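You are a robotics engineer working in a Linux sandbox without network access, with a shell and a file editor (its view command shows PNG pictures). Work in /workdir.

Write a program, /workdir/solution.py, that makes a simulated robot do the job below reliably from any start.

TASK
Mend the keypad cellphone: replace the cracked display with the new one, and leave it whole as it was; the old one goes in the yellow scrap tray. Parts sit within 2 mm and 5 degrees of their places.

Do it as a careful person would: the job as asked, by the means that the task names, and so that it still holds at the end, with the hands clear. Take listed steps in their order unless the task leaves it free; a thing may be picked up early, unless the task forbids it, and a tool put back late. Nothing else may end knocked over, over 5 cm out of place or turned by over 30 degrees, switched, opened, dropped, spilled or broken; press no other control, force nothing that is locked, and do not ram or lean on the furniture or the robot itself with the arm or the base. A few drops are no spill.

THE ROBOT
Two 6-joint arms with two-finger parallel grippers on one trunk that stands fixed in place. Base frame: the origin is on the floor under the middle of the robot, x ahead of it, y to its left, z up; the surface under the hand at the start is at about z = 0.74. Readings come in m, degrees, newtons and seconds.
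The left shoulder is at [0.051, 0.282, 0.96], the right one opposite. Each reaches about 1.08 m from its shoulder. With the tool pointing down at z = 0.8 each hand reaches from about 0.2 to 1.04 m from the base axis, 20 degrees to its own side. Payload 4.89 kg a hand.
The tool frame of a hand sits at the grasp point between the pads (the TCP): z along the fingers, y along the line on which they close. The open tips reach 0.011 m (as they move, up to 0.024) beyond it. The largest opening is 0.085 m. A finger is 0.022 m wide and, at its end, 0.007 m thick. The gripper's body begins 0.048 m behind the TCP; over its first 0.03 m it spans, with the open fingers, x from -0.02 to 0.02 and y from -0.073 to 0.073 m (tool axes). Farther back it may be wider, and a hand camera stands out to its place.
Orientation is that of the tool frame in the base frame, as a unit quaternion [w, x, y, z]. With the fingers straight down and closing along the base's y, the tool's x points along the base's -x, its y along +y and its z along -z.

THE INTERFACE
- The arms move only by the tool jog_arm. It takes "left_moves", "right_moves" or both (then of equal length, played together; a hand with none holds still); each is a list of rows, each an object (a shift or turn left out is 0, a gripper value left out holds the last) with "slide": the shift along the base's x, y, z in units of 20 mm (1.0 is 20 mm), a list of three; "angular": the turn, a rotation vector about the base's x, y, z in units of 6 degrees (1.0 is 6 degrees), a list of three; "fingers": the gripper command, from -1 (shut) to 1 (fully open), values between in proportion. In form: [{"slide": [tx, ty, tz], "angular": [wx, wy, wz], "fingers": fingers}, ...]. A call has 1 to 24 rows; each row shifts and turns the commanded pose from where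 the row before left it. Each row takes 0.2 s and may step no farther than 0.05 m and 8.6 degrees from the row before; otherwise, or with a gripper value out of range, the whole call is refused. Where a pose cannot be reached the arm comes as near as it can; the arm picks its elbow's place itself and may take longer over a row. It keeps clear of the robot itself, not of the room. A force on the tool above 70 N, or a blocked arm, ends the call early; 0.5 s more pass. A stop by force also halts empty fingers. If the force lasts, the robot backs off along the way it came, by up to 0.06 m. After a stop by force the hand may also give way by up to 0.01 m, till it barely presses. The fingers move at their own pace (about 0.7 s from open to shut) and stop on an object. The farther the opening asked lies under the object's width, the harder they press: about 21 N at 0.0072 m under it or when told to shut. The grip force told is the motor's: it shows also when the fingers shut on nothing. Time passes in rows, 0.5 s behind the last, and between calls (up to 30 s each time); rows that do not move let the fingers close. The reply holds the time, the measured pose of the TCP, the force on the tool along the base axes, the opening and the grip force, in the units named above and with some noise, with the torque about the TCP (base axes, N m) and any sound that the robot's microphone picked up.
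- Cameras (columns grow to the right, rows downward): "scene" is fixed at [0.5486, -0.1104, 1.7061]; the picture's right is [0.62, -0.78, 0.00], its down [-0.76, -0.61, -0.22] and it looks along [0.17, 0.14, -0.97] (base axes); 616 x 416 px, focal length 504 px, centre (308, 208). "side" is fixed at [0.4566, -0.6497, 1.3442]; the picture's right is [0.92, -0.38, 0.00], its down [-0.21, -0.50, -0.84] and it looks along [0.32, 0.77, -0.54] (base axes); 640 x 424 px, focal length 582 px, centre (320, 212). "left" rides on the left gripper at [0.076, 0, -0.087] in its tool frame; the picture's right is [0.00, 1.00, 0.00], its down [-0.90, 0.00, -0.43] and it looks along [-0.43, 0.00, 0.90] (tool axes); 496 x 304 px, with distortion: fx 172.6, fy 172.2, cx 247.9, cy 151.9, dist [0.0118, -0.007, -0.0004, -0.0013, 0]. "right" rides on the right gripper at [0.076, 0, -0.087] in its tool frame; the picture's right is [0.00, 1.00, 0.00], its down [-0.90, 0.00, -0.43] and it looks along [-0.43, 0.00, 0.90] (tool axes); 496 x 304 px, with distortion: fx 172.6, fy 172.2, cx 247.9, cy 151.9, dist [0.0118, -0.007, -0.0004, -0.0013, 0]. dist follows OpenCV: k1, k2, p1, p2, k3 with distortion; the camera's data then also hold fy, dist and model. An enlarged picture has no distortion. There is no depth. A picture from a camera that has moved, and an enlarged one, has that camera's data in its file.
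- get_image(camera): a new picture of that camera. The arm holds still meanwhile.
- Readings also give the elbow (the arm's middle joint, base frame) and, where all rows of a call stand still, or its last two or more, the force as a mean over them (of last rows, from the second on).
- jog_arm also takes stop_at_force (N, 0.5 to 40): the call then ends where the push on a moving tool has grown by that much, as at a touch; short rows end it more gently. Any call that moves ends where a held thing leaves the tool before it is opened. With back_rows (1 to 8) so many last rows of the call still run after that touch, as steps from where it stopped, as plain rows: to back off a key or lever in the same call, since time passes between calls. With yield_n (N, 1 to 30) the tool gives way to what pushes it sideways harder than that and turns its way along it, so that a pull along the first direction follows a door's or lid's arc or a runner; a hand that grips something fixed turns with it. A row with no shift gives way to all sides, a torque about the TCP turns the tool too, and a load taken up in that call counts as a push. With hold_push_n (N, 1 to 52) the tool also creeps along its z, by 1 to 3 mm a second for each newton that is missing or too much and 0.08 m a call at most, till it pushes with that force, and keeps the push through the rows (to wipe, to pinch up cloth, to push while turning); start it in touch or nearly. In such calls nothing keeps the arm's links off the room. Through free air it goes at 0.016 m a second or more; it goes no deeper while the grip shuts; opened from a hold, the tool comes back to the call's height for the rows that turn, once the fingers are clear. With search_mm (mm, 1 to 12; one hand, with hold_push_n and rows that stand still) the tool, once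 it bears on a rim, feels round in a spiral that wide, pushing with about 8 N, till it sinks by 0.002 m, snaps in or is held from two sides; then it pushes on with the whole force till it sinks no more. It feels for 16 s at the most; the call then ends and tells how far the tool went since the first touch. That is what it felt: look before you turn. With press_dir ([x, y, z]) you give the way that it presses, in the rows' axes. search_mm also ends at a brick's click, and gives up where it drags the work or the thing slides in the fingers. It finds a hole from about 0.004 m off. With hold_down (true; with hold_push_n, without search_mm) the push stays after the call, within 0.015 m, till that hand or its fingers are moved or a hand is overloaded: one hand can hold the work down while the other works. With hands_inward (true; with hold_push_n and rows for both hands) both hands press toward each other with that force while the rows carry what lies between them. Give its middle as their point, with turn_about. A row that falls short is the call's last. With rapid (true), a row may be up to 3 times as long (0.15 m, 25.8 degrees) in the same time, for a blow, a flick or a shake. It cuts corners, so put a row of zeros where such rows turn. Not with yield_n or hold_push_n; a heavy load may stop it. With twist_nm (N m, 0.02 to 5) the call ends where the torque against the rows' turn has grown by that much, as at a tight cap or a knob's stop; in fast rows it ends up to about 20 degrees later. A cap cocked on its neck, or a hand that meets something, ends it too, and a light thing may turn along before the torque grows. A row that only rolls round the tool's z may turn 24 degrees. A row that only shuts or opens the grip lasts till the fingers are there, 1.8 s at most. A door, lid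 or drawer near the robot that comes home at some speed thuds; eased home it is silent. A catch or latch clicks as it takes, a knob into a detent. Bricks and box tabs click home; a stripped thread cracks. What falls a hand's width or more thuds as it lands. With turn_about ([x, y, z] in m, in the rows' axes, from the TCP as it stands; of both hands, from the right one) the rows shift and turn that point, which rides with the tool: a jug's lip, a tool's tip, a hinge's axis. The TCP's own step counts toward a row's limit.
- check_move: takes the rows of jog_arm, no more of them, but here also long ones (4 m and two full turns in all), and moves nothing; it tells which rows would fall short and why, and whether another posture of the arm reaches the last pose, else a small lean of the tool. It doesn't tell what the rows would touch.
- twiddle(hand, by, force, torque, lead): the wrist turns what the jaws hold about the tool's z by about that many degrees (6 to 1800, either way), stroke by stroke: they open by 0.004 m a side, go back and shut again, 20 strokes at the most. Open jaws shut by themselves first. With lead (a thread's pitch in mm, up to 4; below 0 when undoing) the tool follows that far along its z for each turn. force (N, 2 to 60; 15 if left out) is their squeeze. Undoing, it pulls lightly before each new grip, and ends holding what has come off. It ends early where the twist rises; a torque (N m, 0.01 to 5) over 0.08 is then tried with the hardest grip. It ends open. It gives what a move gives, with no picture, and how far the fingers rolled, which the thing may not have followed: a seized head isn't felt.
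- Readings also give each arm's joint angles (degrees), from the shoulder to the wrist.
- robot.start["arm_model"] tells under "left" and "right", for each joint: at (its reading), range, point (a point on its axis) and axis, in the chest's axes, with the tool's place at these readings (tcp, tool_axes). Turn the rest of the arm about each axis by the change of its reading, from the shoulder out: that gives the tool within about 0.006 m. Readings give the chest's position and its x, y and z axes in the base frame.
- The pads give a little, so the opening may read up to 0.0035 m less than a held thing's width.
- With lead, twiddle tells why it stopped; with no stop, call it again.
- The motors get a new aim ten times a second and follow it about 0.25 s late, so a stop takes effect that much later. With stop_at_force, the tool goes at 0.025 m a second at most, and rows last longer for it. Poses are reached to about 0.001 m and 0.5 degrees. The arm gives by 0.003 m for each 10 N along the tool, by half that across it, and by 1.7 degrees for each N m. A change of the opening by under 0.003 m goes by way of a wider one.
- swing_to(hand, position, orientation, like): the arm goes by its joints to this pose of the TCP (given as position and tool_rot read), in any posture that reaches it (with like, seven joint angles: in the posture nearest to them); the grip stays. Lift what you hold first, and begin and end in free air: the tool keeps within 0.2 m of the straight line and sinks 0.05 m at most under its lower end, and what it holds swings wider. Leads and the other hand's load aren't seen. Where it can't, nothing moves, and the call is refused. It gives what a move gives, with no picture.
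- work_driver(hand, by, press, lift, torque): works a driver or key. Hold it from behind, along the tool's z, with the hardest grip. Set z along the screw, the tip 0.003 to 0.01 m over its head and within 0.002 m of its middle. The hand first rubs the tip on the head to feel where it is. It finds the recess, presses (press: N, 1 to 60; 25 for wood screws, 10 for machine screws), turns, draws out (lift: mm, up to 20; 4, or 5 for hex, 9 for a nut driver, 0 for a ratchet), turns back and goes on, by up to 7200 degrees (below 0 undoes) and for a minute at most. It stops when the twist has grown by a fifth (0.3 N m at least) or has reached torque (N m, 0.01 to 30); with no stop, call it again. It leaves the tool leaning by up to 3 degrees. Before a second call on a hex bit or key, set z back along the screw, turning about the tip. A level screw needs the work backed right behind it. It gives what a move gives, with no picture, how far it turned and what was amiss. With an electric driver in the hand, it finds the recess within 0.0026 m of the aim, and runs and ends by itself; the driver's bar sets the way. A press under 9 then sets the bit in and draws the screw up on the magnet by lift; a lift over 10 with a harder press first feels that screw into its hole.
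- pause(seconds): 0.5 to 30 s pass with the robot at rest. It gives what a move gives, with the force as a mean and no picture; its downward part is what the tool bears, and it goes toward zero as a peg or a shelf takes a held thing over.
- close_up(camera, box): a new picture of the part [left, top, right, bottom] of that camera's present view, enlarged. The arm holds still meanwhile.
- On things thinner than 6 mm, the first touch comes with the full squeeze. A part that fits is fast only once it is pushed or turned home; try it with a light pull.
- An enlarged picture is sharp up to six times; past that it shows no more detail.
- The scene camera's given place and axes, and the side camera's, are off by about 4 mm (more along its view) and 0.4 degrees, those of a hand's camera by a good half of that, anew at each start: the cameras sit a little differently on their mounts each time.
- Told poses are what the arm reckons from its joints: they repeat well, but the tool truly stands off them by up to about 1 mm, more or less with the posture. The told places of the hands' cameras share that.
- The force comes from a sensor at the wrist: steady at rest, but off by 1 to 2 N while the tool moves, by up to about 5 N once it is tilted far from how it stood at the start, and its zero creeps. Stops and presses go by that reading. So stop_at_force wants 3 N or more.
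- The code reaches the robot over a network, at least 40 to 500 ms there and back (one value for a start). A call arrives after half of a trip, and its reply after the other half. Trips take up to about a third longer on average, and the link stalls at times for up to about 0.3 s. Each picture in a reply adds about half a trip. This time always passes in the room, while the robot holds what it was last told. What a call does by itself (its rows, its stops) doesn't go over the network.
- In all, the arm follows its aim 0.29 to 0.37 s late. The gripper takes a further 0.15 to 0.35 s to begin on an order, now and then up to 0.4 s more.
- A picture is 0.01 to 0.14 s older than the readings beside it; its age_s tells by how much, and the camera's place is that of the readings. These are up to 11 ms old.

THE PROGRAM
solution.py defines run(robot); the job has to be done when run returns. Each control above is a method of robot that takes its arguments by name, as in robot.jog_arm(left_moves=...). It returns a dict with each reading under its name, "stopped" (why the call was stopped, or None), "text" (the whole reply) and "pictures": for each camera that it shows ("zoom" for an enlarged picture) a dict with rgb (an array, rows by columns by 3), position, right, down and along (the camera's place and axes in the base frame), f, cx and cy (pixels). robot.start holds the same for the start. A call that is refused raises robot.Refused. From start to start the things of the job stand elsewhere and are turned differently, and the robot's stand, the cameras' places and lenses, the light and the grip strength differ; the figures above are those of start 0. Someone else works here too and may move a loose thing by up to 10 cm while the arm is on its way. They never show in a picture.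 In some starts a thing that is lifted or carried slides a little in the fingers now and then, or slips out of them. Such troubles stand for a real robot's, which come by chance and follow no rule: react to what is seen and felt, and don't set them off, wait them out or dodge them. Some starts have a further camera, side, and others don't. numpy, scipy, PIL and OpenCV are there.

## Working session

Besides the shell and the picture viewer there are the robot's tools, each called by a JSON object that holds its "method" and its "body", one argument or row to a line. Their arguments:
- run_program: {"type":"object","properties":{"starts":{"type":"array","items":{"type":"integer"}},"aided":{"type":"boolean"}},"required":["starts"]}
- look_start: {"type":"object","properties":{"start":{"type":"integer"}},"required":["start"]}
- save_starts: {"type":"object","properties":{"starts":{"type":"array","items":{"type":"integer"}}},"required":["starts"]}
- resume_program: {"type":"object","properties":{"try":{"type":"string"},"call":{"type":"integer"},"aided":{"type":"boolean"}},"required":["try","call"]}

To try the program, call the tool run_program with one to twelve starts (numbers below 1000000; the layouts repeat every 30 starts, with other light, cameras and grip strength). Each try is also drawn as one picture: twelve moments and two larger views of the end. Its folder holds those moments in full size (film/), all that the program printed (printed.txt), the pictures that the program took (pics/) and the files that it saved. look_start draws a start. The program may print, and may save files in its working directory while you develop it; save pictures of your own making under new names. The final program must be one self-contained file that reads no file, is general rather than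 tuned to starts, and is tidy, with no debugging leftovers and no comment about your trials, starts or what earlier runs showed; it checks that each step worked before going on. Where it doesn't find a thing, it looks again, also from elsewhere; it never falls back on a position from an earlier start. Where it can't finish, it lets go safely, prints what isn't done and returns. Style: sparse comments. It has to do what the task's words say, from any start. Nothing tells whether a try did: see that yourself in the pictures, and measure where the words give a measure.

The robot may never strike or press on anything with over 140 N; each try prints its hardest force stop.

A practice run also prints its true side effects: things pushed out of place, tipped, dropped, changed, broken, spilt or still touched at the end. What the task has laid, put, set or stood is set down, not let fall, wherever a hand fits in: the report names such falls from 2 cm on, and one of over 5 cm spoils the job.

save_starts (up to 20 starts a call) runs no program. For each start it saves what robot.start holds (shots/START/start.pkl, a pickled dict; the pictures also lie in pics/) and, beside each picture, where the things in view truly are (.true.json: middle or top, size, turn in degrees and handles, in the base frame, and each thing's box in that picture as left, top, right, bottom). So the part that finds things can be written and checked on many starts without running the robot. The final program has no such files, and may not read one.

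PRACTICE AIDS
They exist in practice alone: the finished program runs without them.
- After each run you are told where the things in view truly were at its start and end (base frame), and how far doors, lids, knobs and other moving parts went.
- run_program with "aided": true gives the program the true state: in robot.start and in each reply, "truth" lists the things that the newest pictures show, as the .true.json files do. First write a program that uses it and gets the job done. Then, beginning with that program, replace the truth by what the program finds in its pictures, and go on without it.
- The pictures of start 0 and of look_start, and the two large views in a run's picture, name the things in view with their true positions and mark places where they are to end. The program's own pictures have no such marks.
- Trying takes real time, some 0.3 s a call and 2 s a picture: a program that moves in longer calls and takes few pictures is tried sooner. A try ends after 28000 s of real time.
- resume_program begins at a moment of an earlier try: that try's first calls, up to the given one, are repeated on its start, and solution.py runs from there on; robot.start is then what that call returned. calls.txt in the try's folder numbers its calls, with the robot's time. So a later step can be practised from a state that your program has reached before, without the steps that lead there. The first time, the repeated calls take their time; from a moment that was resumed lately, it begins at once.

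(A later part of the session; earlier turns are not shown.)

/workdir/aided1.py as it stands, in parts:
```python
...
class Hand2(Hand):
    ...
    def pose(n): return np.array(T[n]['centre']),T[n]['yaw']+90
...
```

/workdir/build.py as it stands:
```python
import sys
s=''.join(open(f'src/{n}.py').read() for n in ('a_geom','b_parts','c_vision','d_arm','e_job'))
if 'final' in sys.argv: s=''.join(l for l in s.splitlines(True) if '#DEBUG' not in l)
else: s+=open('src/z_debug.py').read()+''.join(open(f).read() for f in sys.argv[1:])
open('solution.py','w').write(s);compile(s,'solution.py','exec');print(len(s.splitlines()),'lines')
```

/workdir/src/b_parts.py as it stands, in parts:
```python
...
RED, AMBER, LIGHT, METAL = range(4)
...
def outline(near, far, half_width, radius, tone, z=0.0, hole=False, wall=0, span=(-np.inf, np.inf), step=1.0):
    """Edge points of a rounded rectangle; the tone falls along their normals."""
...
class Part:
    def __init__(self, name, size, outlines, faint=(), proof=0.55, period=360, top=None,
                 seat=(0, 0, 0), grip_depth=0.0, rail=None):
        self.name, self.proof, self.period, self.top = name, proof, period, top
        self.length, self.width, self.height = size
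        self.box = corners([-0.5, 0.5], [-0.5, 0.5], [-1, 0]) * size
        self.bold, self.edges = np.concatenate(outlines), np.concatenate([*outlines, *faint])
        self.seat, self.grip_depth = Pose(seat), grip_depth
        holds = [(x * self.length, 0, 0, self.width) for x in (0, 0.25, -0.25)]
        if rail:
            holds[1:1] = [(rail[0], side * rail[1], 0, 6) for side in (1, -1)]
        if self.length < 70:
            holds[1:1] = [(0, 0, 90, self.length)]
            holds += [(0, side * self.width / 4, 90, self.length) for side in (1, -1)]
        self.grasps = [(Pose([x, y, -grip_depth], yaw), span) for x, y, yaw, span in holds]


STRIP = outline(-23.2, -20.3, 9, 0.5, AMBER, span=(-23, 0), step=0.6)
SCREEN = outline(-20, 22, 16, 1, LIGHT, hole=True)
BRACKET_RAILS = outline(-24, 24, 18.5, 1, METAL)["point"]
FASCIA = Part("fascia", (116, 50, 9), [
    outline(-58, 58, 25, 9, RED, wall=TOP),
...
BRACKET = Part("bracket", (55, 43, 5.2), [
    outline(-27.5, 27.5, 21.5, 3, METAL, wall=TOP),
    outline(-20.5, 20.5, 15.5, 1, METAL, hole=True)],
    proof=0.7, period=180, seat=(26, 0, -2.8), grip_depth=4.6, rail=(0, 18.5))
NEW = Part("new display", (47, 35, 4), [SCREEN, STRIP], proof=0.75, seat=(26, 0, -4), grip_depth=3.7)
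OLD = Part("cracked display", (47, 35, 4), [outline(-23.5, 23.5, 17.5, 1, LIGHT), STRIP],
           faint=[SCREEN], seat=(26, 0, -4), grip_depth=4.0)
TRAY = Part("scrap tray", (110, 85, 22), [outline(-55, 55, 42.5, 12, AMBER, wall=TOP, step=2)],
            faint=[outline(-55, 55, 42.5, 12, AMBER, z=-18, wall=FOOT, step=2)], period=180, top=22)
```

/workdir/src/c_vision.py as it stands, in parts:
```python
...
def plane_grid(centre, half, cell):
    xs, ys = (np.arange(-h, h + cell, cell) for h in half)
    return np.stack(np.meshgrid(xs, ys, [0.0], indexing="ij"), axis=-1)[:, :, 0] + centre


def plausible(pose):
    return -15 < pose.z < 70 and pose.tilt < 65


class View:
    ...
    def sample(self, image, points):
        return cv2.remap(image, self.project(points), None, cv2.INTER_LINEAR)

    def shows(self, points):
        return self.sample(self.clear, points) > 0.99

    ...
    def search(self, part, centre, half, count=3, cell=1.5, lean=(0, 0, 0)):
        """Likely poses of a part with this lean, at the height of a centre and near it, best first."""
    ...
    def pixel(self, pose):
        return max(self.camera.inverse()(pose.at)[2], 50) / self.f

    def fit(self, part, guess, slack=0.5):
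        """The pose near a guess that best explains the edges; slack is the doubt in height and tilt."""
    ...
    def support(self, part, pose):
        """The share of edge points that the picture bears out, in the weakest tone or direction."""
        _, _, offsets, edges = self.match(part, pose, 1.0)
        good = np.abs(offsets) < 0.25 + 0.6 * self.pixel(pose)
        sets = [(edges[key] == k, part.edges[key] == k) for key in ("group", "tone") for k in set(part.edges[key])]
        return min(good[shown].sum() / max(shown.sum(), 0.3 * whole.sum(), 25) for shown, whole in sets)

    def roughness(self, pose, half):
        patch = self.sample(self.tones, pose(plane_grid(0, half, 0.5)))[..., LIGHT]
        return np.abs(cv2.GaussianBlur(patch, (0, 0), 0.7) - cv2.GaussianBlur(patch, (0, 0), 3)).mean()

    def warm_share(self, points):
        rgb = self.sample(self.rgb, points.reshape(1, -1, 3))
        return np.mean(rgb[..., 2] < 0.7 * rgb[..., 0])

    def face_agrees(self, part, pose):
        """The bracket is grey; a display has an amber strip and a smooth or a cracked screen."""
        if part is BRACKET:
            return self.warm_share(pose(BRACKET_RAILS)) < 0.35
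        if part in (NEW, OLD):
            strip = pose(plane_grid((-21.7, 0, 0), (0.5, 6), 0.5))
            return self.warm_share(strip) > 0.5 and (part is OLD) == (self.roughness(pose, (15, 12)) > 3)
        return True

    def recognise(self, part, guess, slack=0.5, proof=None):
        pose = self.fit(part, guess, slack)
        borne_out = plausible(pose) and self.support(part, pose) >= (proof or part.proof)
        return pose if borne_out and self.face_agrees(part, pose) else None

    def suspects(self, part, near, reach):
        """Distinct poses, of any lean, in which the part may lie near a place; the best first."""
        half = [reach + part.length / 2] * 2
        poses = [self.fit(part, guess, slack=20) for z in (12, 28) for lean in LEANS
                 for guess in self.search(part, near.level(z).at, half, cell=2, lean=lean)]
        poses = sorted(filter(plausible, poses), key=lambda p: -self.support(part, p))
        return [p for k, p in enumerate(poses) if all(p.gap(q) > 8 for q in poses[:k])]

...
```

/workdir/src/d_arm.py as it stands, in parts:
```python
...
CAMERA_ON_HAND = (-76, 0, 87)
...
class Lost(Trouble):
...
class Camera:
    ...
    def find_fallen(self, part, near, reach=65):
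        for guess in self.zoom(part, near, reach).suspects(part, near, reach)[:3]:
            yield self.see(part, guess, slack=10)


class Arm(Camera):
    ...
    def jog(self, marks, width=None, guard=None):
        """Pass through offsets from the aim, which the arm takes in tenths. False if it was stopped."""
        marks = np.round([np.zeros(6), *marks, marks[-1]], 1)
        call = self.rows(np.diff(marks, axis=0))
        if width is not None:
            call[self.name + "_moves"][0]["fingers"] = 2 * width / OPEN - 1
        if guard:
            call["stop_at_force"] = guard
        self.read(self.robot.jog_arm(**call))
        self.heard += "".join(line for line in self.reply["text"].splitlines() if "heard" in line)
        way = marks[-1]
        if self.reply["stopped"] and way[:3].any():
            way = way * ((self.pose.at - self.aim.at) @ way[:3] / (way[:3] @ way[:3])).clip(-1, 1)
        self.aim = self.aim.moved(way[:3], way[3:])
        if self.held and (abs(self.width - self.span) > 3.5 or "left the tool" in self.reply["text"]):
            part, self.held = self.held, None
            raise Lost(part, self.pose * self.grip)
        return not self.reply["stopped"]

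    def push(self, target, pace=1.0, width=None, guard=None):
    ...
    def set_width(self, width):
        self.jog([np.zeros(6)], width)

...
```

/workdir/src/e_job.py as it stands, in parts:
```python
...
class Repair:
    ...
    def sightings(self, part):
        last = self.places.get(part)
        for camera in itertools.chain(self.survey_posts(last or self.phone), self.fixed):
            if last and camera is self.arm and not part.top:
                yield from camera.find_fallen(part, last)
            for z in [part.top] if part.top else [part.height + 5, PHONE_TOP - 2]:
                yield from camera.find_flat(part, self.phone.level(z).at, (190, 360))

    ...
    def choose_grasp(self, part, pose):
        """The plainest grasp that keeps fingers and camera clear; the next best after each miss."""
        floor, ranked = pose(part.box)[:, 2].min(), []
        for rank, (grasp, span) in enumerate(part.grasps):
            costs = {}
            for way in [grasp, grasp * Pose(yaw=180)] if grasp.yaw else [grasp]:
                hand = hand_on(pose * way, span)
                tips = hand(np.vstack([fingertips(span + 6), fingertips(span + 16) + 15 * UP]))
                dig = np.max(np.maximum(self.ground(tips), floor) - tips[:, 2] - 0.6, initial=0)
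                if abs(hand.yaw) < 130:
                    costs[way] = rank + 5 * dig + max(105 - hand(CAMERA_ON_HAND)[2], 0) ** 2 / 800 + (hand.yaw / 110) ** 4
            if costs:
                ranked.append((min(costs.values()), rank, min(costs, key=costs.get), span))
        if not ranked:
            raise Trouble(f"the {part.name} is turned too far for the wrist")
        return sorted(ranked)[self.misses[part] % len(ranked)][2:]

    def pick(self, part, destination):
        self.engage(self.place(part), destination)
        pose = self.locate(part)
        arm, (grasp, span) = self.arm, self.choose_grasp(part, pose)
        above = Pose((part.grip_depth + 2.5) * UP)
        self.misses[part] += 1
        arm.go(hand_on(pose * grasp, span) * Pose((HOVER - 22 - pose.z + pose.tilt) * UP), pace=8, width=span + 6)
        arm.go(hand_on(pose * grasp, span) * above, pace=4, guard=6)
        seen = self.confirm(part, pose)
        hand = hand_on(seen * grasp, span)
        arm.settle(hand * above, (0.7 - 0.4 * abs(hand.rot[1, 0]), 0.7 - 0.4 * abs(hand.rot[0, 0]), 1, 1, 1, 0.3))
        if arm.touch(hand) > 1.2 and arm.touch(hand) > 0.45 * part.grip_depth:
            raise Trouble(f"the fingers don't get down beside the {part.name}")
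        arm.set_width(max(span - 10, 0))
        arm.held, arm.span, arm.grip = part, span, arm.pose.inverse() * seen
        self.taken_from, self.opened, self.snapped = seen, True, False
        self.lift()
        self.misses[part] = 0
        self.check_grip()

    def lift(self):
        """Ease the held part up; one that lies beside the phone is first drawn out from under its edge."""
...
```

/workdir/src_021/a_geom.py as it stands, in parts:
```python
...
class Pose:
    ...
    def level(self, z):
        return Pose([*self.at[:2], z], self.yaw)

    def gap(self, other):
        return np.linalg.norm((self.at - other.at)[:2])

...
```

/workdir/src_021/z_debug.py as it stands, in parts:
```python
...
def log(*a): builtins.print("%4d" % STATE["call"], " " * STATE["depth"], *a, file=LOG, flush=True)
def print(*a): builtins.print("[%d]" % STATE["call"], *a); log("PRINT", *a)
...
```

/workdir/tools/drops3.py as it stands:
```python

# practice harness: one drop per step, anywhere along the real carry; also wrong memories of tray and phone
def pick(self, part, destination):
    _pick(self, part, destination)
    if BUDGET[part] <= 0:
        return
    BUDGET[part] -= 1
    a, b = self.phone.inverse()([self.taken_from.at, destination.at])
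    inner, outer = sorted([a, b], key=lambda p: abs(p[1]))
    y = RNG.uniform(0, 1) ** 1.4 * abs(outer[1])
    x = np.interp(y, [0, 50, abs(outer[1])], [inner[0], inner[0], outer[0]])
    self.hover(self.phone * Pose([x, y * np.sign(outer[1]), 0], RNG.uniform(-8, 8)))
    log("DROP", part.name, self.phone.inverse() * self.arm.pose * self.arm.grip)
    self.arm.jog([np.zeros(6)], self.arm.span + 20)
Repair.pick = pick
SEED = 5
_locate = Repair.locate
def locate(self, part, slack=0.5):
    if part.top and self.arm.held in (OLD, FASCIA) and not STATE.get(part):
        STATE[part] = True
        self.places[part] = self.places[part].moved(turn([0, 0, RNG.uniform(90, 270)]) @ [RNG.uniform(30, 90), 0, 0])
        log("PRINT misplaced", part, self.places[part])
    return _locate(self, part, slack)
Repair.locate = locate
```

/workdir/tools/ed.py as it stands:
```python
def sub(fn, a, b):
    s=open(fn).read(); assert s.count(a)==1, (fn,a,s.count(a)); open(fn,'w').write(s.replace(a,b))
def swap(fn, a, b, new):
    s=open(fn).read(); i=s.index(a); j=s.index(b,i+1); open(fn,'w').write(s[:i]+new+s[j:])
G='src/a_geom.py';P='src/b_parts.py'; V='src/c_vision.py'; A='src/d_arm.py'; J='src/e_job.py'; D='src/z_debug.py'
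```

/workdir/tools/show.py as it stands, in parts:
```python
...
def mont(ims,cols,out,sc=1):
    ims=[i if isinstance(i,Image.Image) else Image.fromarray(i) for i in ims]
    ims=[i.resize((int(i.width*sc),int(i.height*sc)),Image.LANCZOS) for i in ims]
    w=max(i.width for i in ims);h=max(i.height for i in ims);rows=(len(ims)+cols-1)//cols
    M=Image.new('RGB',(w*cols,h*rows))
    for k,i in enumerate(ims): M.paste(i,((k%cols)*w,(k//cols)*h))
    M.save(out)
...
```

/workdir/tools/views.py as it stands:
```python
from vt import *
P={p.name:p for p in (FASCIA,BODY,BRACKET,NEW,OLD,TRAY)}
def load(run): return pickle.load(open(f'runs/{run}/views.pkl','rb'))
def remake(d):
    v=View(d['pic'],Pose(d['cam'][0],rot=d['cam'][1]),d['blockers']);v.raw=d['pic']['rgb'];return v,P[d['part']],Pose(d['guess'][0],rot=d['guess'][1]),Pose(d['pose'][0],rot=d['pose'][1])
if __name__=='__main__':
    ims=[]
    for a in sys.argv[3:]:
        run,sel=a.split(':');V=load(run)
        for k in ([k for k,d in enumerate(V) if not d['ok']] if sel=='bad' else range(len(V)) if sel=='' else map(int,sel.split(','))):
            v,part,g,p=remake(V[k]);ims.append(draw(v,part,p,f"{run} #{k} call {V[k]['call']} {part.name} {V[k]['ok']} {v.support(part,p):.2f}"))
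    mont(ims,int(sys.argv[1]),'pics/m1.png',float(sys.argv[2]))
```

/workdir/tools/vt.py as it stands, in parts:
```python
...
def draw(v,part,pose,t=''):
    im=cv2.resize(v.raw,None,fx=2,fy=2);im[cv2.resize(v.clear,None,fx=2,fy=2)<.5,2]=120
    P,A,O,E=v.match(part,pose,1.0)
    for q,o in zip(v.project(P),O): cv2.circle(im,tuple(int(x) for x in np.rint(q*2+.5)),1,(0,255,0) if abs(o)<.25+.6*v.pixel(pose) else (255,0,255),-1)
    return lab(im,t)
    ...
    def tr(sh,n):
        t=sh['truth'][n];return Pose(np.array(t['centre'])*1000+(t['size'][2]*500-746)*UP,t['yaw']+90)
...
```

```bash
cd /workdir && cp -r src src_027 && cat > tools/e6.py <<'E'
from ed import *
sub(P,"seat=(0, 0, 0), grip_depth=0.0, rail=None):","seat=(0, 0, 0), grip_depth=0.0, rail=None, back=None):")
sub(P,"self.name, self.proof, self.period, self.top = name, proof, period, top","self.name, self.proof, self.period, self.top, self.back = name, proof, period, top, back")
sub(P,"SCREEN = outline(","RIM = outline(-23.5, 23.5, 17.5, 1, LIGHT)\nSCREEN = outline(")
swap(P,'OLD = Part(','TRAY = Part','''BACK = Part("back of a display", (47, 35, 4), [RIM], proof=0.7, period=180)
OLD = Part("cracked display", (47, 35, 4), [RIM, STRIP], faint=[SCREEN], seat=(26, 0, -4), grip_depth=4.0, back=BACK)
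''')
sub(V,'''        return pose if borne_out and self.face_agrees(part, pose) else None
''','''        if borne_out and self.face_agrees(part, pose):
            return pose
        return part.back and self.recognise(part.back, guess, slack, proof)
''')
sub(J,'''                yield from camera.find_fallen(part, last)
''','''                for side in filter(None, (part, part.back)):
                    yield from camera.find_fallen(side, last)
''')
sub(A,'''            part, self.held = self.held, None
            raise Lost''','''            part, self.held = self.held, None
            self.set_width(self.span + 6)
            raise Lost''')
sub(J,'''        self.lift()
''','''        arm.check_hold()
        self.lift()
''')
sub(A,'''        if self.held and (abs(self.width''','''        self.check_hold()
        return not self.reply["stopped"]

    def check_hold(self):
        if self.held and (abs(self.width''')
sub(A,'''            raise Lost(part, self.pose * self.grip)
        return not self.reply["stopped"]
''','''            raise Lost(part, self.pose * self.grip)
''')
sub(J,'''                if abs(hand.yaw) < 130:
                    costs[way] = rank + 5 * dig + max(105 - hand(CAMERA_ON_HAND)[2], 0) ** 2 / 800 + (hand.yaw / 110) ** 4
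''','''                askew = span / 2 * abs(hand.rot[:, 1] @ pose.rot[:, 2])
                stoop = max(105 - hand(CAMERA_ON_HAND)[2], 0)
                if abs(hand.yaw) < 130:
                    costs[way] = rank + 5 * (dig + max(askew - 2, 0)) + stoop ** 2 / 800 + (hand.yaw / 110) ** 4
''')
sub('tools/views.py',"NEW,OLD,TRAY)}","NEW,OLD,TRAY,BACK)}")
E
python3 tools/e6.py && cat > tools/t5.py <<'E'
from views import *
import glob,re
ims=[]
RING=outline(-26,26,20,1,METAL)['point']
def feats(v,q):
    ring=v.sample(v.rgb,q(RING)[None])[0];inner=v.sample(v.tones,q(plane_grid(0,(21,15),1)))[...,LIGHT]
    return 's%.2f r%.1f red%.2f in%.0f/%.0f'%(v.support(BACK,q),v.roughness(q,(22,16)),np.mean(ring[:,1]<.6*ring[:,0]),np.median(inner),np.median(ring.min(1)))
for run in ('027_start27','021_start8','021_start5','020_start2','020_start5','020_start8'):
    V=load(run);tr=None;n=0
    for l in open(f'runs/{run}/log.txt'):
        m=re.search(r'TRUE \w+ display \[(.*)\] (\S+) (\S+)',l)
        if m and float(m[3])>100: tr=Pose(np.array(eval(m[1]))*1000-[0,0,744])
        m=re.search(r'view (\d+) ',l)
        if m and tr and n<3:
            v=remake(V[int(m[1])])[0]
            if v.shows(tr(BACK.box)[None]).all() and v.pixel(tr)<.5:
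                n+=1
                for q in v.suspects(BACK,tr,20)[:1]: t=f'{run} {feats(v,q)} gap{q.gap(tr):.0f}';print(t,q.z,q.tilt);ims.append(draw(v,BACK,q,t))
mont(ims,4,'pics/m1.png',.45)
E
timeout 550 python3 tools/t5.py
```

```text
027_start27 s1.00 r0.3 red0.00 in170/37 gap0 8.583752467474277 0.15068689871450908
027_start27 s1.00 r0.6 red0.00 in177/48 gap1 8.649694599193975 0.636839060025837
027_start27 s1.00 r0.6 red0.00 in167/44 gap1 8.832558808420487 0.5900024924768782
021_start8 s1.00 r0.2 red0.33 in194/56 gap1 14.41852924243769 4.71951756007073
021_start8 s1.00 r0.3 red0.34 in243/61 gap1 14.874561113356155 4.193852585845885
021_start8 s1.00 r0.3 red0.34 in241/62 gap1 15.240240723719968 4.316162024042056
021_start5 s1.00 r0.3 red0.00 in106/42 gap1 10.719225739345418 21.737367211552808
021_start5 s1.00 r0.3 red0.00 in119/53 gap1 10.920096511354936 21.58402315258481
021_start5 s1.00 r0.3 red0.00 in101/47 gap0 10.696508604472124 21.7064964738313
020_start2 s1.00 r0.3 red0.00 in119/27 gap1 11.780279269103318 25.85216254849511
020_start2 s1.00 r0.3 red0.00 in158/32 gap2 12.168697119300106 25.594045782120297
020_start2 s0.87 r0.3 red0.29 in109/51 gap1 16.248100369175507 26.095305382621
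020_start8 s1.00 r0.2 red0.00 in151/61 gap1 12.407394054243653 29.434127851777024
020_start8 s1.00 r0.2 red0.00 in161/72 gap1 12.979919311931521 29.204257161474786
```

View /workdir/pics/m1.png

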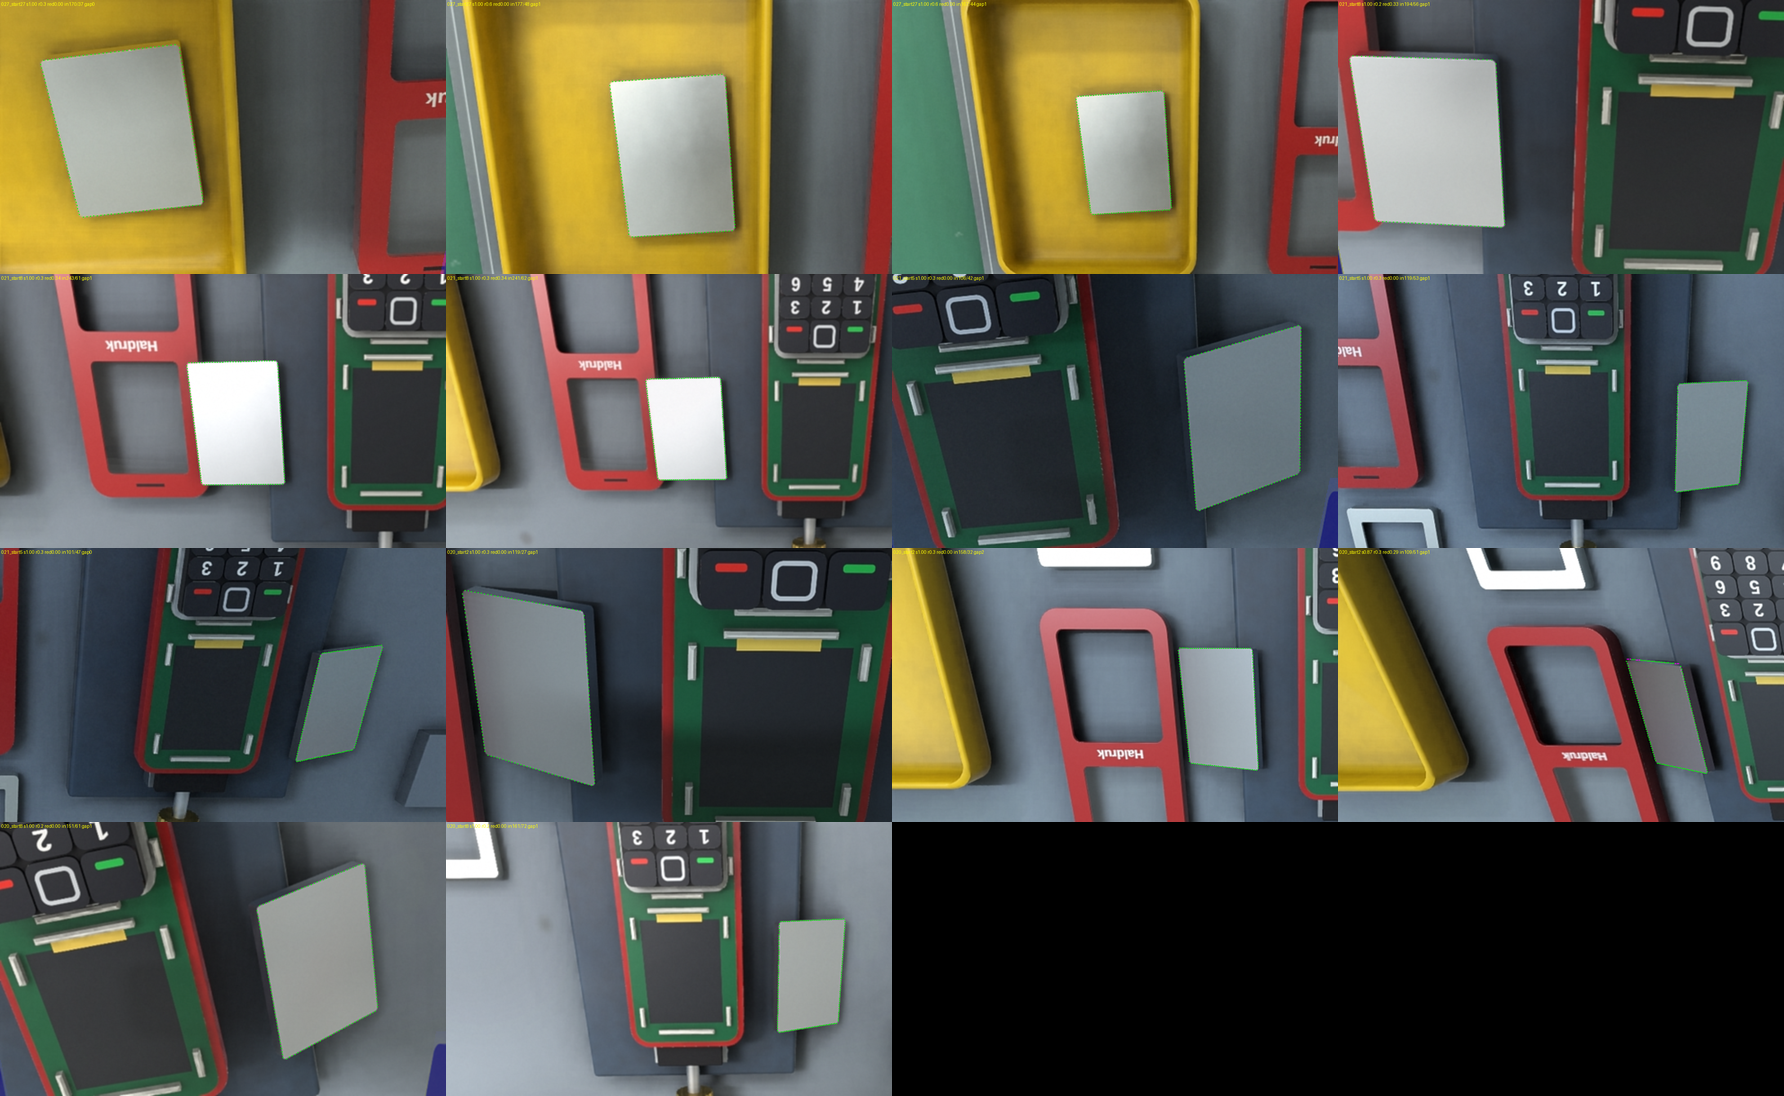

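```bash
cd /workdir && cat > tools/e7.py <<'E'
from ed import *
swap(V,'    def warm_share','\n\n    def recognise','''    def tinted(self, points, channel):
        """The share of points at which a colour channel falls well under the red one."""
        rgb = self.sample(self.rgb, points.reshape(1, -1, 3))
        return np.mean(rgb[..., channel] < 0.7 * rgb[..., 0] if channel == BLUE else rgb[..., channel] < 0.6 * rgb[..., 0])

    def face_agrees(self, part, pose):
        if part is BRACKET:
            return self.tinted(pose(BRACKET_RAILS), WARM) < 0.35
        if part is BACK:
            return self.tinted(pose(ROUND_DISPLAY), REDDISH) < 0.5 and self.roughness(pose, (22, 16)) < 1.2
        if part in (NEW, OLD):
            strip = pose(plane_grid((-21.7, 0, 0), (0.5, 6), 0.5))
            return self.tinted(strip, WARM) > 0.5 and (part is OLD) == (self.roughness(pose, (15, 12)) > 3)
        return True''')
swap(V,'    def tinted','\n\n    def face_agrees','''    def tinted(self, points, tint):
        return np.mean(self.sample(self.rgb, points.reshape(1, -1, 3)) @ tint > 0)''')
sub(V,'\n\nLEANS =','\n\nWARM, REDDISH = (0.7, 0, -1), (0.6, -1, 0)\nLEANS =')
sub(P,'FASCIA = Part(','ROUND_DISPLAY = outline(-26, 26, 20, 1, RED)["point"]\nFASCIA = Part(')
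sub(P,'[RIM], proof=0.7','[RIM], proof=0.8')
E
python3 tools/e7.py && cat > tools/t6.py <<'E'
from views import *
R=[]
for run in ('025_start60','025_start62','025_start67','025_start71'):
    V=load(run)
    for k,d in enumerate(V[:30]):
        v,part,g,p=remake(d)
        for z in (6,30):
            for q in v.search(BACK,g.level(z).at,(90,140),count=4):
                q=v.fit(BACK,q,20)
                if plausible(q) and v.face_agrees(BACK,q): R.append((v.support(BACK,q),run,k,q))
R.sort(key=lambda r:-r[0]);print([(round(float(r[0]),2),round(float(r[3].z))) for r in R[:12]])
mont([draw(remake(load(r[1])[r[2]])[0],BACK,r[3],'%.2f'%r[0]) for r in R[:4]],4,'pics/m1.png',.4)
E
timeout 550 python3 tools/t6.py; python3 build.py tools/drops.py tools/drops3.py
```

```text
[(0.75, -1), (0.72, 37), (0.51, 44), (0.49, 29), (0.41, 40), (0.35, 6), (0.32, -15), (0.32, 42), (0.31, 29), (0.26, 35), (0.25, 6), (0.22, 22)]
1017 lines
```

View /workdir/pics/m1.png

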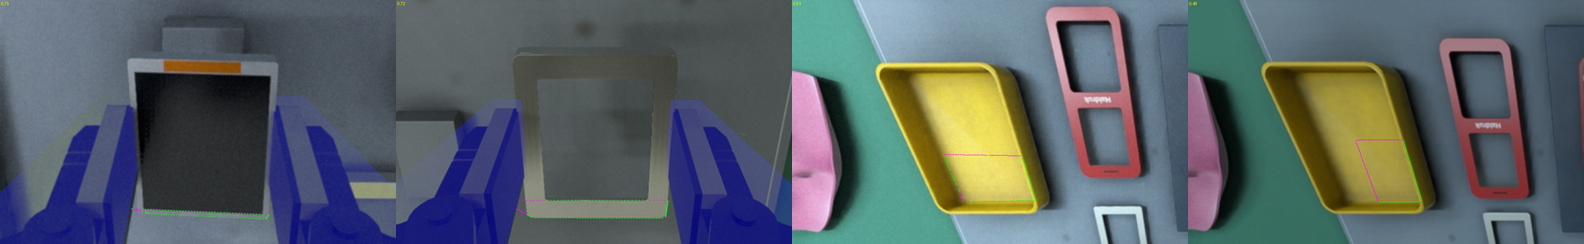

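{"method": "run_program", "body": {
  "starts": [24,27,14,15,16,18,28,29],
  "aided": true
}}

```text
start 24: the program ran to its end; ended at 553 s after 458 calls; force stops 0; side effects: none; picture: runs/028_start24/film.png
truly, at the start (base frame, m): keypad middle [0.627, 0.025, 0.778], turned -90.0 degrees; new display middle [0.62, 0.145, 0.756], turned -90.0 degrees; display bracket middle [0.681, 0.025, 0.777], turned -90.0 degrees; phone fascia middle [0.655, 0.025, 0.777], turned -90.0 degrees; cracked display middle [0.681, 0.025, 0.776], turned -90.0 degrees; scrap top [0.655, -0.178, 0.75], turned -90.0 degrees; yellow scrap tray middle [0.655, -0.178, 0.757], turned -90.0 degrees; pink polishing cloth middle [0.64, -0.394, 0.758], its own corners [[0.643, -0.475, 0.741], [0.579, -0.381, 0.741], [0.608, -0.283, 0.752], [0.685, -0.447, 0.741]], 38% lying open; clamped keypad phone middle [0.663, 0.025, 0.761], turned -90.0 degrees; grey repair mat middle [0.665, 0.025, 0.747], turned -90.0 degrees; purple lens cloth middle [0.843, -0.46, 0.754], its own corners [[0.869, -0.426, 0.741], [0.83, -0.346, 0.741], [0.705, -0.45, 0.757], [0.823, -0.511, 0.741]], 44% lying open; yellow screen cloth middle [0.634, 0.471, 0.76], its own corners [[0.672, 0.464, 0.741], [0.622, 0.553, 0.741], [0.592, 0.41, 0.745], [0.642, 0.353, 0.742]], 22% lying open; display change leaflet middle [0.931, 0.136, 0.873], turned -90.0 degrees
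truly, at the end (base frame, m): keypad middle [0.626, 0.025, 0.778], turned -90.0 degrees; new display middle [0.681, 0.025, 0.776], turned -90.0 degrees; display bracket middle [0.681, 0.025, 0.777], turned -90.0 degrees; phone fascia middle [0.655, 0.025, 0.777], turned -90.0 degrees; cracked display middle [0.657, -0.178, 0.752], turned -90.0 degrees; scrap top [0.655, -0.178, 0.75], turned -90.0 degrees; clamped keypad phone middle [0.662, 0.025, 0.761], turned -90.0 degrees; grey repair mat middle [0.665, 0.025, 0.747], turned -90.0 degrees; yellow scrap tray middle [0.655, -0.178, 0.757], turned -90.0 degrees; display change leaflet middle [0.931, 0.136, 0.873], turned -90.0 degrees; yellow screen cloth middle [0.634, 0.471, 0.76], its own corners [[0.672, 0.464, 0.741], [0.622, 0.553, 0.741], [0.592, 0.41, 0.745], [0.642, 0.353, 0.742]], 22% lying open
[50] Trouble: the fascia is not in the fingers.
[81] Trouble: the bracket is not in the fingers.
[140] Trouble: the cracked display is not in the fingers.
[207] Trouble: the new display is not in the fingers.
[224] Trouble: the fingers don't get down beside the new display.
[299] Trouble: the bracket is not in the fingers.
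[378] Trouble: the fascia is not in the fingers.
[458] The phone is mended.

start 27: the program ran to its end; ended at 576 s after 424 calls; force stops 0; side effects: none; picture: runs/028_start27/film.png
truly, at the start (base frame, m): keypad middle [0.577, -0.025, 0.778], turned -90.0 degrees; new display middle [0.57, 0.095, 0.756], turned -90.0 degrees; display bracket middle [0.631, -0.025, 0.777], turned -90.0 degrees; phone fascia middle [0.605, -0.025, 0.777], turned -90.0 degrees; cracked display middle [0.631, -0.025, 0.776], turned -90.0 degrees; scrap top [0.605, -0.228, 0.75], turned -90.0 degrees; yellow scrap tray middle [0.605, -0.228, 0.757], turned -90.0 degrees; pink polishing cloth middle [0.59, -0.444, 0.758], its own corners [[0.593, -0.524, 0.741], [0.53, -0.43, 0.741], [0.559, -0.333, 0.752], [0.635, -0.497, 0.741]], 38% lying open; yellow screen cloth middle [0.584, 0.421, 0.76], its own corners [[0.622, 0.414, 0.741], [0.572, 0.503, 0.741], [0.541, 0.36, 0.745], [0.592, 0.303, 0.742]], 22% lying open; purple lens cloth middle [0.793, -0.51, 0.754], its own corners [[0.819, -0.476, 0.741], [0.78, -0.396, 0.741], [0.655, -0.499, 0.757], [0.773, -0.561, 0.741]], 44% lying open; clamped keypad phone middle [0.613, -0.025, 0.761], turned -90.0 degrees; orange dusting cloth middle [0.829, 0.415, 0.757], its own corners [[0.801, 0.342, 0.752], [0.756, 0.406, 0.741], [0.793, 0.539, 0.744], [0.948, 0.429, 0.741]], 37% lying open; grey repair mat middle [0.615, -0.025, 0.747], turned -90.0 degrees; display change leaflet middle [0.902, -0.061, 0.873], turned -93.0 degrees
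truly, at the end (base frame, m): keypad middle [0.576, -0.025, 0.778], turned -90.0 degrees; new display middle [0.631, -0.025, 0.776], turned -90.0 degrees; display bracket middle [0.631, -0.024, 0.777], turned -90.0 degrees; phone fascia middle [0.605, -0.025, 0.777], turned -90.0 degrees; cracked display middle [0.59, -0.233, 0.752], turned -94.0 degrees; scrap top [0.605, -0.228, 0.75], turned -90.0 degrees; clamped keypad phone middle [0.612, -0.025, 0.761], turned -90.0 degrees; grey repair mat middle [0.615, -0.025, 0.747], turned -90.0 degrees; yellow scrap tray middle [0.605, -0.228, 0.757], turned -90.0 degrees; display change leaflet middle [0.902, -0.061, 0.873], turned -93.0 degrees; yellow screen cloth middle [0.584, 0.421, 0.76], its own corners [[0.622, 0.414, 0.741], [0.572, 0.503, 0.741], [0.541, 0.36, 0.745], [0.592, 0.303, 0.742]], 22% lying open
[49] Trouble: the fascia is not in the fingers.
[113] Trouble: the bracket is not in the fingers.
[176] Trouble: the cracked display is not in the fingers.
[217] Trouble: the new display is not in the fingers.
[294] Trouble: the bracket is not in the fingers.
[350] Trouble: the fascia is not in the fingers.
[378] Trouble: the fingers don't get down beside the fascia.
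[424] The phone is mended.

start 14: the program ran to its end; ended at 768 s after 559 calls; force stops 0; side effects: none; picture: runs/028_start14/film.png
truly, at the start (base frame, m): keypad middle [0.676, 0.025, 0.778], turned -90.0 degrees; new display middle [0.67, 0.145, 0.756], turned -90.0 degrees; display bracket middle [0.731, 0.025, 0.777], turned -90.0 degrees; phone fascia middle [0.705, 0.025, 0.777], turned -90.0 degrees; cracked display middle [0.731, 0.025, 0.776], turned -90.0 degrees; scrap top [0.705, -0.178, 0.75], turned -90.0 degrees; clamped keypad phone middle [0.712, 0.025, 0.761], turned -90.0 degrees; yellow screen cloth middle [0.684, 0.471, 0.76], its own corners [[0.721, 0.464, 0.741], [0.672, 0.553, 0.741], [0.641, 0.41, 0.745], [0.692, 0.353, 0.742]], 22% lying open; grey repair mat middle [0.715, 0.025, 0.747], turned -90.0 degrees; pink polishing cloth middle [0.69, -0.394, 0.758], its own corners [[0.693, -0.474, 0.741], [0.63, -0.38, 0.741], [0.659, -0.283, 0.752], [0.735, -0.447, 0.741]], 38% lying open; yellow scrap tray middle [0.705, -0.178, 0.757], turned -90.0 degrees; orange dusting cloth middle [0.929, 0.465, 0.757], its own corners [[0.901, 0.392, 0.752], [0.856, 0.456, 0.741], [0.893, 0.589, 0.744], [1.048, 0.479, 0.741]], 37% lying open
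truly, at the end (base frame, m): keypad middle [0.677, 0.025, 0.778], turned -90.0 degrees; new display middle [0.731, 0.025, 0.776], turned -90.0 degrees; display bracket middle [0.731, 0.025, 0.777], turned -90.0 degrees; phone fascia middle [0.705, 0.025, 0.777], turned -90.0 degrees; cracked display middle [0.705, -0.178, 0.752], turned -89.0 degrees; scrap top [0.703, -0.178, 0.75], turned -89.0 degrees; clamped keypad phone middle [0.712, 0.025, 0.761], turned -90.0 degrees; grey repair mat middle [0.715, 0.025, 0.747], turned -90.0 degrees; yellow scrap tray middle [0.703, -0.178, 0.757], turned -89.0 degrees; display change leaflet middle [0.992, -0.01, 0.873], turned -94.0 degrees
[50] Trouble: the fascia is not in the fingers.
[115] Trouble: the bracket is not in the fingers.
[181] Trouble: the cracked display is not in the fingers.
[196] Trouble: the cracked display is no longer seen where it was.
[260] Trouble: the new display is not in the fingers.
[281] Trouble: the hand fell short of its place.
[299] Trouble: the hand fell short of its place.
[379] Trouble: the bracket is not in the fingers.
[468] Trouble: the fascia is not in the fingers.
[559] The phone is mended.

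start 15: the program ran to its end; ended at 650 s after 517 calls; force stops 0; side effects: none; picture: runs/028_start15/film.png
truly, at the start (base frame, m): keypad middle [0.727, 0.125, 0.778], turned -90.0 degrees; new display middle [0.72, 0.245, 0.756], turned -90.0 degrees; display bracket middle [0.781, 0.125, 0.777], turned -90.0 degrees; phone fascia middle [0.755, 0.125, 0.777], turned -90.0 degrees; cracked display middle [0.781, 0.125, 0.776], turned -90.0 degrees; scrap top [0.755, -0.078, 0.75], turned -90.0 degrees; yellow screen cloth middle [0.734, 0.571, 0.76], its own corners [[0.772, 0.564, 0.741], [0.722, 0.653, 0.741], [0.692, 0.51, 0.745], [0.742, 0.453, 0.742]], 22% lying open; clamped keypad phone middle [0.763, 0.125, 0.761], turned -90.0 degrees; yellow scrap tray middle [0.755, -0.078, 0.757], turned -90.0 degrees; pink polishing cloth middle [0.74, -0.294, 0.758], its own corners [[0.743, -0.375, 0.741], [0.679, -0.281, 0.741], [0.708, -0.183, 0.752], [0.785, -0.347, 0.741]], 38% lying open; grey repair mat middle [0.765, 0.125, 0.747], turned -90.0 degrees
truly, at the end (base frame, m): keypad middle [0.726, 0.125, 0.778], turned -90.0 degrees; new display middle [0.781, 0.125, 0.776], turned -90.0 degrees; display bracket middle [0.781, 0.125, 0.777], turned -90.0 degrees; phone fascia middle [0.755, 0.125, 0.777], turned -90.0 degrees; cracked display middle [0.757, -0.078, 0.752], turned -90.0 degrees; scrap top [0.755, -0.078, 0.75], turned -90.0 degrees; clamped keypad phone middle [0.762, 0.125, 0.761], turned -90.0 degrees; grey repair mat middle [0.765, 0.125, 0.747], turned -90.0 degrees; yellow scrap tray middle [0.755, -0.078, 0.757], turned -90.0 degrees; display change leaflet middle [1.04, 0.068, 0.873], turned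 -96.0 degrees
[49] Trouble: the fascia is not in the fingers.
[113] Trouble: the bracket is not in the fingers.
[178] Trouble: the cracked display is not in the fingers.
[190] Trouble: the cracked display is no longer seen where it was.
[214] Trouble: the cracked display is not in the fingers.
[287] Trouble: the new display is not in the fingers.
[340] Trouble: the bracket is not in the fingers.
[363] Trouble: the bracket is not in the fingers.
[444] Trouble: the fascia is not in the fingers.
[517] The phone is mended.

start 16: the program ran to its end; ended at 275 s after 245 calls; force stops 0; side effects: none; picture: runs/028_start16/film.png
truly, at the start (base frame, m): keypad middle [0.727, 0.075, 0.778], turned -90.0 degrees; new display middle [0.72, 0.195, 0.756], turned -90.0 degrees; display bracket middle [0.781, 0.075, 0.777], turned -90.0 degrees; phone fascia middle [0.755, 0.075, 0.777], turned -90.0 degrees; cracked display middle [0.781, 0.075, 0.776], turned -90.0 degrees; scrap top [0.755, -0.128, 0.75], turned -90.0 degrees; yellow screen cloth middle [0.734, 0.521, 0.76], its own corners [[0.772, 0.514, 0.741], [0.722, 0.603, 0.741], [0.692, 0.46, 0.745], [0.742, 0.403, 0.742]], 22% lying open; yellow scrap tray middle [0.755, -0.128, 0.757], turned -90.0 degrees; pink polishing cloth middle [0.74, -0.344, 0.758], its own corners [[0.743, -0.425, 0.741], [0.679, -0.331, 0.741], [0.708, -0.233, 0.752], [0.785, -0.397, 0.741]], 38% lying open; clamped keypad phone middle [0.763, 0.075, 0.761], turned -90.0 degrees
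truly, at the end (base frame, m): keypad middle [0.726, 0.075, 0.778], turned -90.0 degrees; new display middle [0.72, 0.195, 0.756], turned -90.0 degrees; display bracket middle [0.787, 0.261, 0.749], turned -90.0 degrees; phone fascia middle [0.755, -0.004, 0.75], turned -92.0 degrees; cracked display middle [0.785, 0.03, 0.759], turned -91.0 degrees; scrap top [0.755, -0.128, 0.75], turned -90.0 degrees; clamped keypad phone middle [0.762, 0.075, 0.761], turned -90.0 degrees; grey repair mat middle [0.765, 0.075, 0.747], turned -90.0 degrees; yellow scrap tray middle [0.755, -0.128, 0.757], turned -90.0 degrees; display change leaflet middle [1.052, 0.058, 0.873], turned -91.0 degrees; pink polishing cloth middle [0.74, -0.344, 0.758], its own corners [[0.743, -0.425, 0.741], [0.679, -0.331, 0.741], [0.708, -0.233, 0.752], [0.785, -0.397, 0.741]], 38% lying open
[50] Trouble: the fascia is not in the fingers.
[81] Trouble: the bracket is not in the fingers.
[139] Trouble: the cracked display is not in the fingers.
[188] Trouble: the scrap tray is not to be seen.
[237] Stopped: not found twice.
[245] Not done: put the cracked display in the tray; fit the new display; refit the bracket; refit the fascia.

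start 18: the program ran to its end; ended at 701 s after 480 calls; force stops 0; side effects: none; picture: runs/028_start18/film.png
truly, at the start (base frame, m): keypad middle [0.727, -0.025, 0.778], turned -90.0 degrees; new display middle [0.72, 0.095, 0.756], turned -90.0 degrees; display bracket middle [0.781, -0.025, 0.777], turned -90.0 degrees; phone fascia middle [0.755, -0.025, 0.777], turned -90.0 degrees; cracked display middle [0.781, -0.025, 0.776], turned -90.0 degrees; scrap top [0.755, -0.228, 0.75], turned -90.0 degrees; pink polishing cloth middle [0.74, -0.444, 0.758], its own corners [[0.743, -0.524, 0.741], [0.68, -0.43, 0.741], [0.709, -0.333, 0.752], [0.785, -0.497, 0.741]], 38% lying open; yellow scrap tray middle [0.755, -0.228, 0.757], turned -90.0 degrees; clamped keypad phone middle [0.763, -0.025, 0.761], turned -90.0 degrees; yellow screen cloth middle [0.734, 0.421, 0.76], its own corners [[0.772, 0.414, 0.741], [0.722, 0.503, 0.741], [0.691, 0.361, 0.745], [0.742, 0.303, 0.742]], 22% lying open; grey repair mat middle [0.765, -0.025, 0.747], turned -90.0 degrees
truly, at the end (base frame, m): keypad middle [0.726, -0.025, 0.778], turned -90.0 degrees; new display middle [0.781, -0.024, 0.776], turned -90.0 degrees; display bracket middle [0.781, -0.025, 0.777], turned -90.0 degrees; phone fascia middle [0.755, -0.025, 0.777], turned -90.0 degrees; cracked display middle [0.758, -0.228, 0.752], turned -90.0 degrees; scrap top [0.755, -0.228, 0.75], turned -90.0 degrees; clamped keypad phone middle [0.762, -0.025, 0.761], turned -90.0 degrees; grey repair mat middle [0.765, -0.025, 0.747], turned -90.0 degrees; yellow scrap tray middle [0.755, -0.228, 0.757], turned -90.0 degrees; display change leaflet middle [1.017, 0.051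, 0.873], turned -94.0 degrees
[53] Trouble: the fascia is not in the fingers.
[114] Trouble: the bracket is not in the fingers.
[149] Trouble: the hand met something on its way down.
[222] Trouble: the cracked display is not in the fingers.
[291] Trouble: the new display is not in the fingers.
[340] Trouble: the bracket is not in the fingers.
[430] Trouble: the fascia is not in the fingers.
[480] The phone is mended.

start 28: the program ran to its end; ended at 431 s after 356 calls; force stops 0; side effects: none; picture: runs/028_start28/film.png
truly, at the start (base frame, m): keypad middle [0.577, 0.075, 0.778], turned -90.0 degrees; new display middle [0.57, 0.195, 0.756], turned -90.0 degrees; display bracket middle [0.631, 0.075, 0.777], turned -90.0 degrees; phone fascia middle [0.605, 0.075, 0.777], turned -90.0 degrees; cracked display middle [0.631, 0.075, 0.776], turned -90.0 degrees; scrap top [0.605, -0.128, 0.75], turned -90.0 degrees; yellow scrap tray middle [0.605, -0.128, 0.757], turned -90.0 degrees; clamped keypad phone middle [0.613, 0.075, 0.761], turned -90.0 degrees; grey repair mat middle [0.615, 0.075, 0.747], turned -90.0 degrees; pink polishing cloth middle [0.59, -0.344, 0.758], its own corners [[0.593, -0.425, 0.741], [0.529, -0.331, 0.741], [0.558, -0.233, 0.752], [0.635, -0.397, 0.741]], 38% lying open; yellow screen cloth middle [0.584, 0.521, 0.76], its own corners [[0.622, 0.514, 0.741], [0.572, 0.603, 0.741], [0.542, 0.46, 0.745], [0.592, 0.403, 0.742]], 22% lying open; orange dusting cloth middle [0.829, 0.514, 0.757], its own corners [[0.801, 0.441, 0.752], [0.756, 0.505, 0.741], [0.793, 0.639, 0.744], [0.948, 0.528, 0.741]], 37% lying open; display change leaflet middle [0.887, 0.09, 0.873], turned -86.0 degrees
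truly, at the end (base frame, m): keypad middle [0.576, 0.075, 0.778], turned -90.0 degrees; new display middle [0.631, 0.075, 0.776], turned -90.0 degrees; display bracket middle [0.631, 0.075, 0.777], turned -90.0 degrees; phone fascia middle [0.605, 0.075, 0.777], turned -90.0 degrees; cracked display middle [0.607, -0.121, 0.752], turned -88.0 degrees; scrap top [0.605, -0.128, 0.75], turned -90.0 degrees; clamped keypad phone middle [0.612, 0.075, 0.761], turned -90.0 degrees; grey repair mat middle [0.615, 0.075, 0.747], turned -90.0 degrees; yellow scrap tray middle [0.605, -0.128, 0.757], turned -90.0 degrees; display change leaflet middle [0.887, 0.09, 0.873], turned -86.0 degrees; pink polishing cloth middle [0.59, -0.344, 0.758], its own corners [[0.593, -0.425, 0.741], [0.529, -0.331, 0.741], [0.558, -0.233, 0.752], [0.635, -0.397, 0.741]], 38% lying open
[47] Trouble: the fascia is not in the fingers.
[79] Trouble: the bracket is not in the fingers.
[141] Trouble: the cracked display is not in the fingers.
[172] Trouble: the new display is not in the fingers.
[222] Trouble: the bracket is not in the fingers.
[309] Trouble: the fascia is not in the fingers.
[356] The phone is mended.

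start 29: the program ran to its end; ended at 412 s after 415 calls; force stops 0; side effects: none; picture: runs/028_start29/film.png
truly, at the start (base frame, m): keypad middle [0.677, 0.025, 0.778], turned -90.0 degrees; new display middle [0.67, 0.145, 0.756], turned -90.0 degrees; display bracket middle [0.731, 0.025, 0.777], turned -90.0 degrees; phone fascia middle [0.705, 0.025, 0.777], turned -90.0 degrees; cracked display middle [0.731, 0.025, 0.776], turned -90.0 degrees; scrap top [0.705, -0.178, 0.75], turned -90.0 degrees; yellow screen cloth middle [0.684, 0.471, 0.76], its own corners [[0.722, 0.464, 0.741], [0.672, 0.553, 0.741], [0.642, 0.41, 0.745], [0.692, 0.353, 0.742]], 22% lying open; yellow scrap tray middle [0.705, -0.178, 0.757], turned -90.0 degrees; pink polishing cloth middle [0.69, -0.394, 0.758], its own corners [[0.693, -0.475, 0.741], [0.629, -0.381, 0.741], [0.658, -0.283, 0.752], [0.735, -0.447, 0.741]], 38% lying open; clamped keypad phone middle [0.713, 0.025, 0.761], turned -90.0 degrees; grey repair mat middle [0.715, 0.025, 0.747], turned -90.0 degrees
truly, at the end (base frame, m): keypad middle [0.676, 0.025, 0.778], turned -90.0 degrees; new display middle [0.741, 0.081, 0.756], turned -97.0 degrees; display bracket middle [0.8, -0.137, 0.749], turned -90.0 degrees; phone fascia middle [0.709, -0.064, 0.75], turned -98.0 degrees; cracked display middle [0.707, -0.178, 0.752], turned 90.0 degrees; scrap top [0.705, -0.178, 0.75], turned -90.0 degrees; clamped keypad phone middle [0.712, 0.025, 0.761], turned -90.0 degrees; grey repair mat middle [0.715, 0.025, 0.747], turned -90.0 degrees; display change leaflet middle [1.001, 0.027, 0.873], turned -92.0 degrees; yellow scrap tray middle [0.705, -0.178, 0.757], turned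 -90.0 degrees; yellow screen cloth middle [0.684, 0.471, 0.76], its own corners [[0.722, 0.464, 0.741], [0.672, 0.553, 0.741], [0.642, 0.41, 0.745], [0.692, 0.353, 0.742]], 22% lying open
[50] Trouble: the fascia is not in the fingers.
[85] Trouble: the bracket is not in the fingers.
[146] Trouble: the cracked display is not in the fingers.
[171] Trouble: the hand met something on its way down.
[186] Trouble: the cracked display is no longer seen where it was.
[267] Trouble: the new display is not in the fingers.
[288] Trouble: the hand fell short of its place.
[306] Trouble: the hand fell short of its place.
[324] Trouble: the hand fell short of its place.
[342] Trouble: the hand fell short of its place.
[353] Trouble: the hand fell short of its place.
[371] Trouble: the hand fell short of its place.
[389] Trouble: the hand fell short of its place.
[409] Trouble: the hand fell short of its place.
[415] Not done: fit the new display; refit the bracket; refit the fascia.
```

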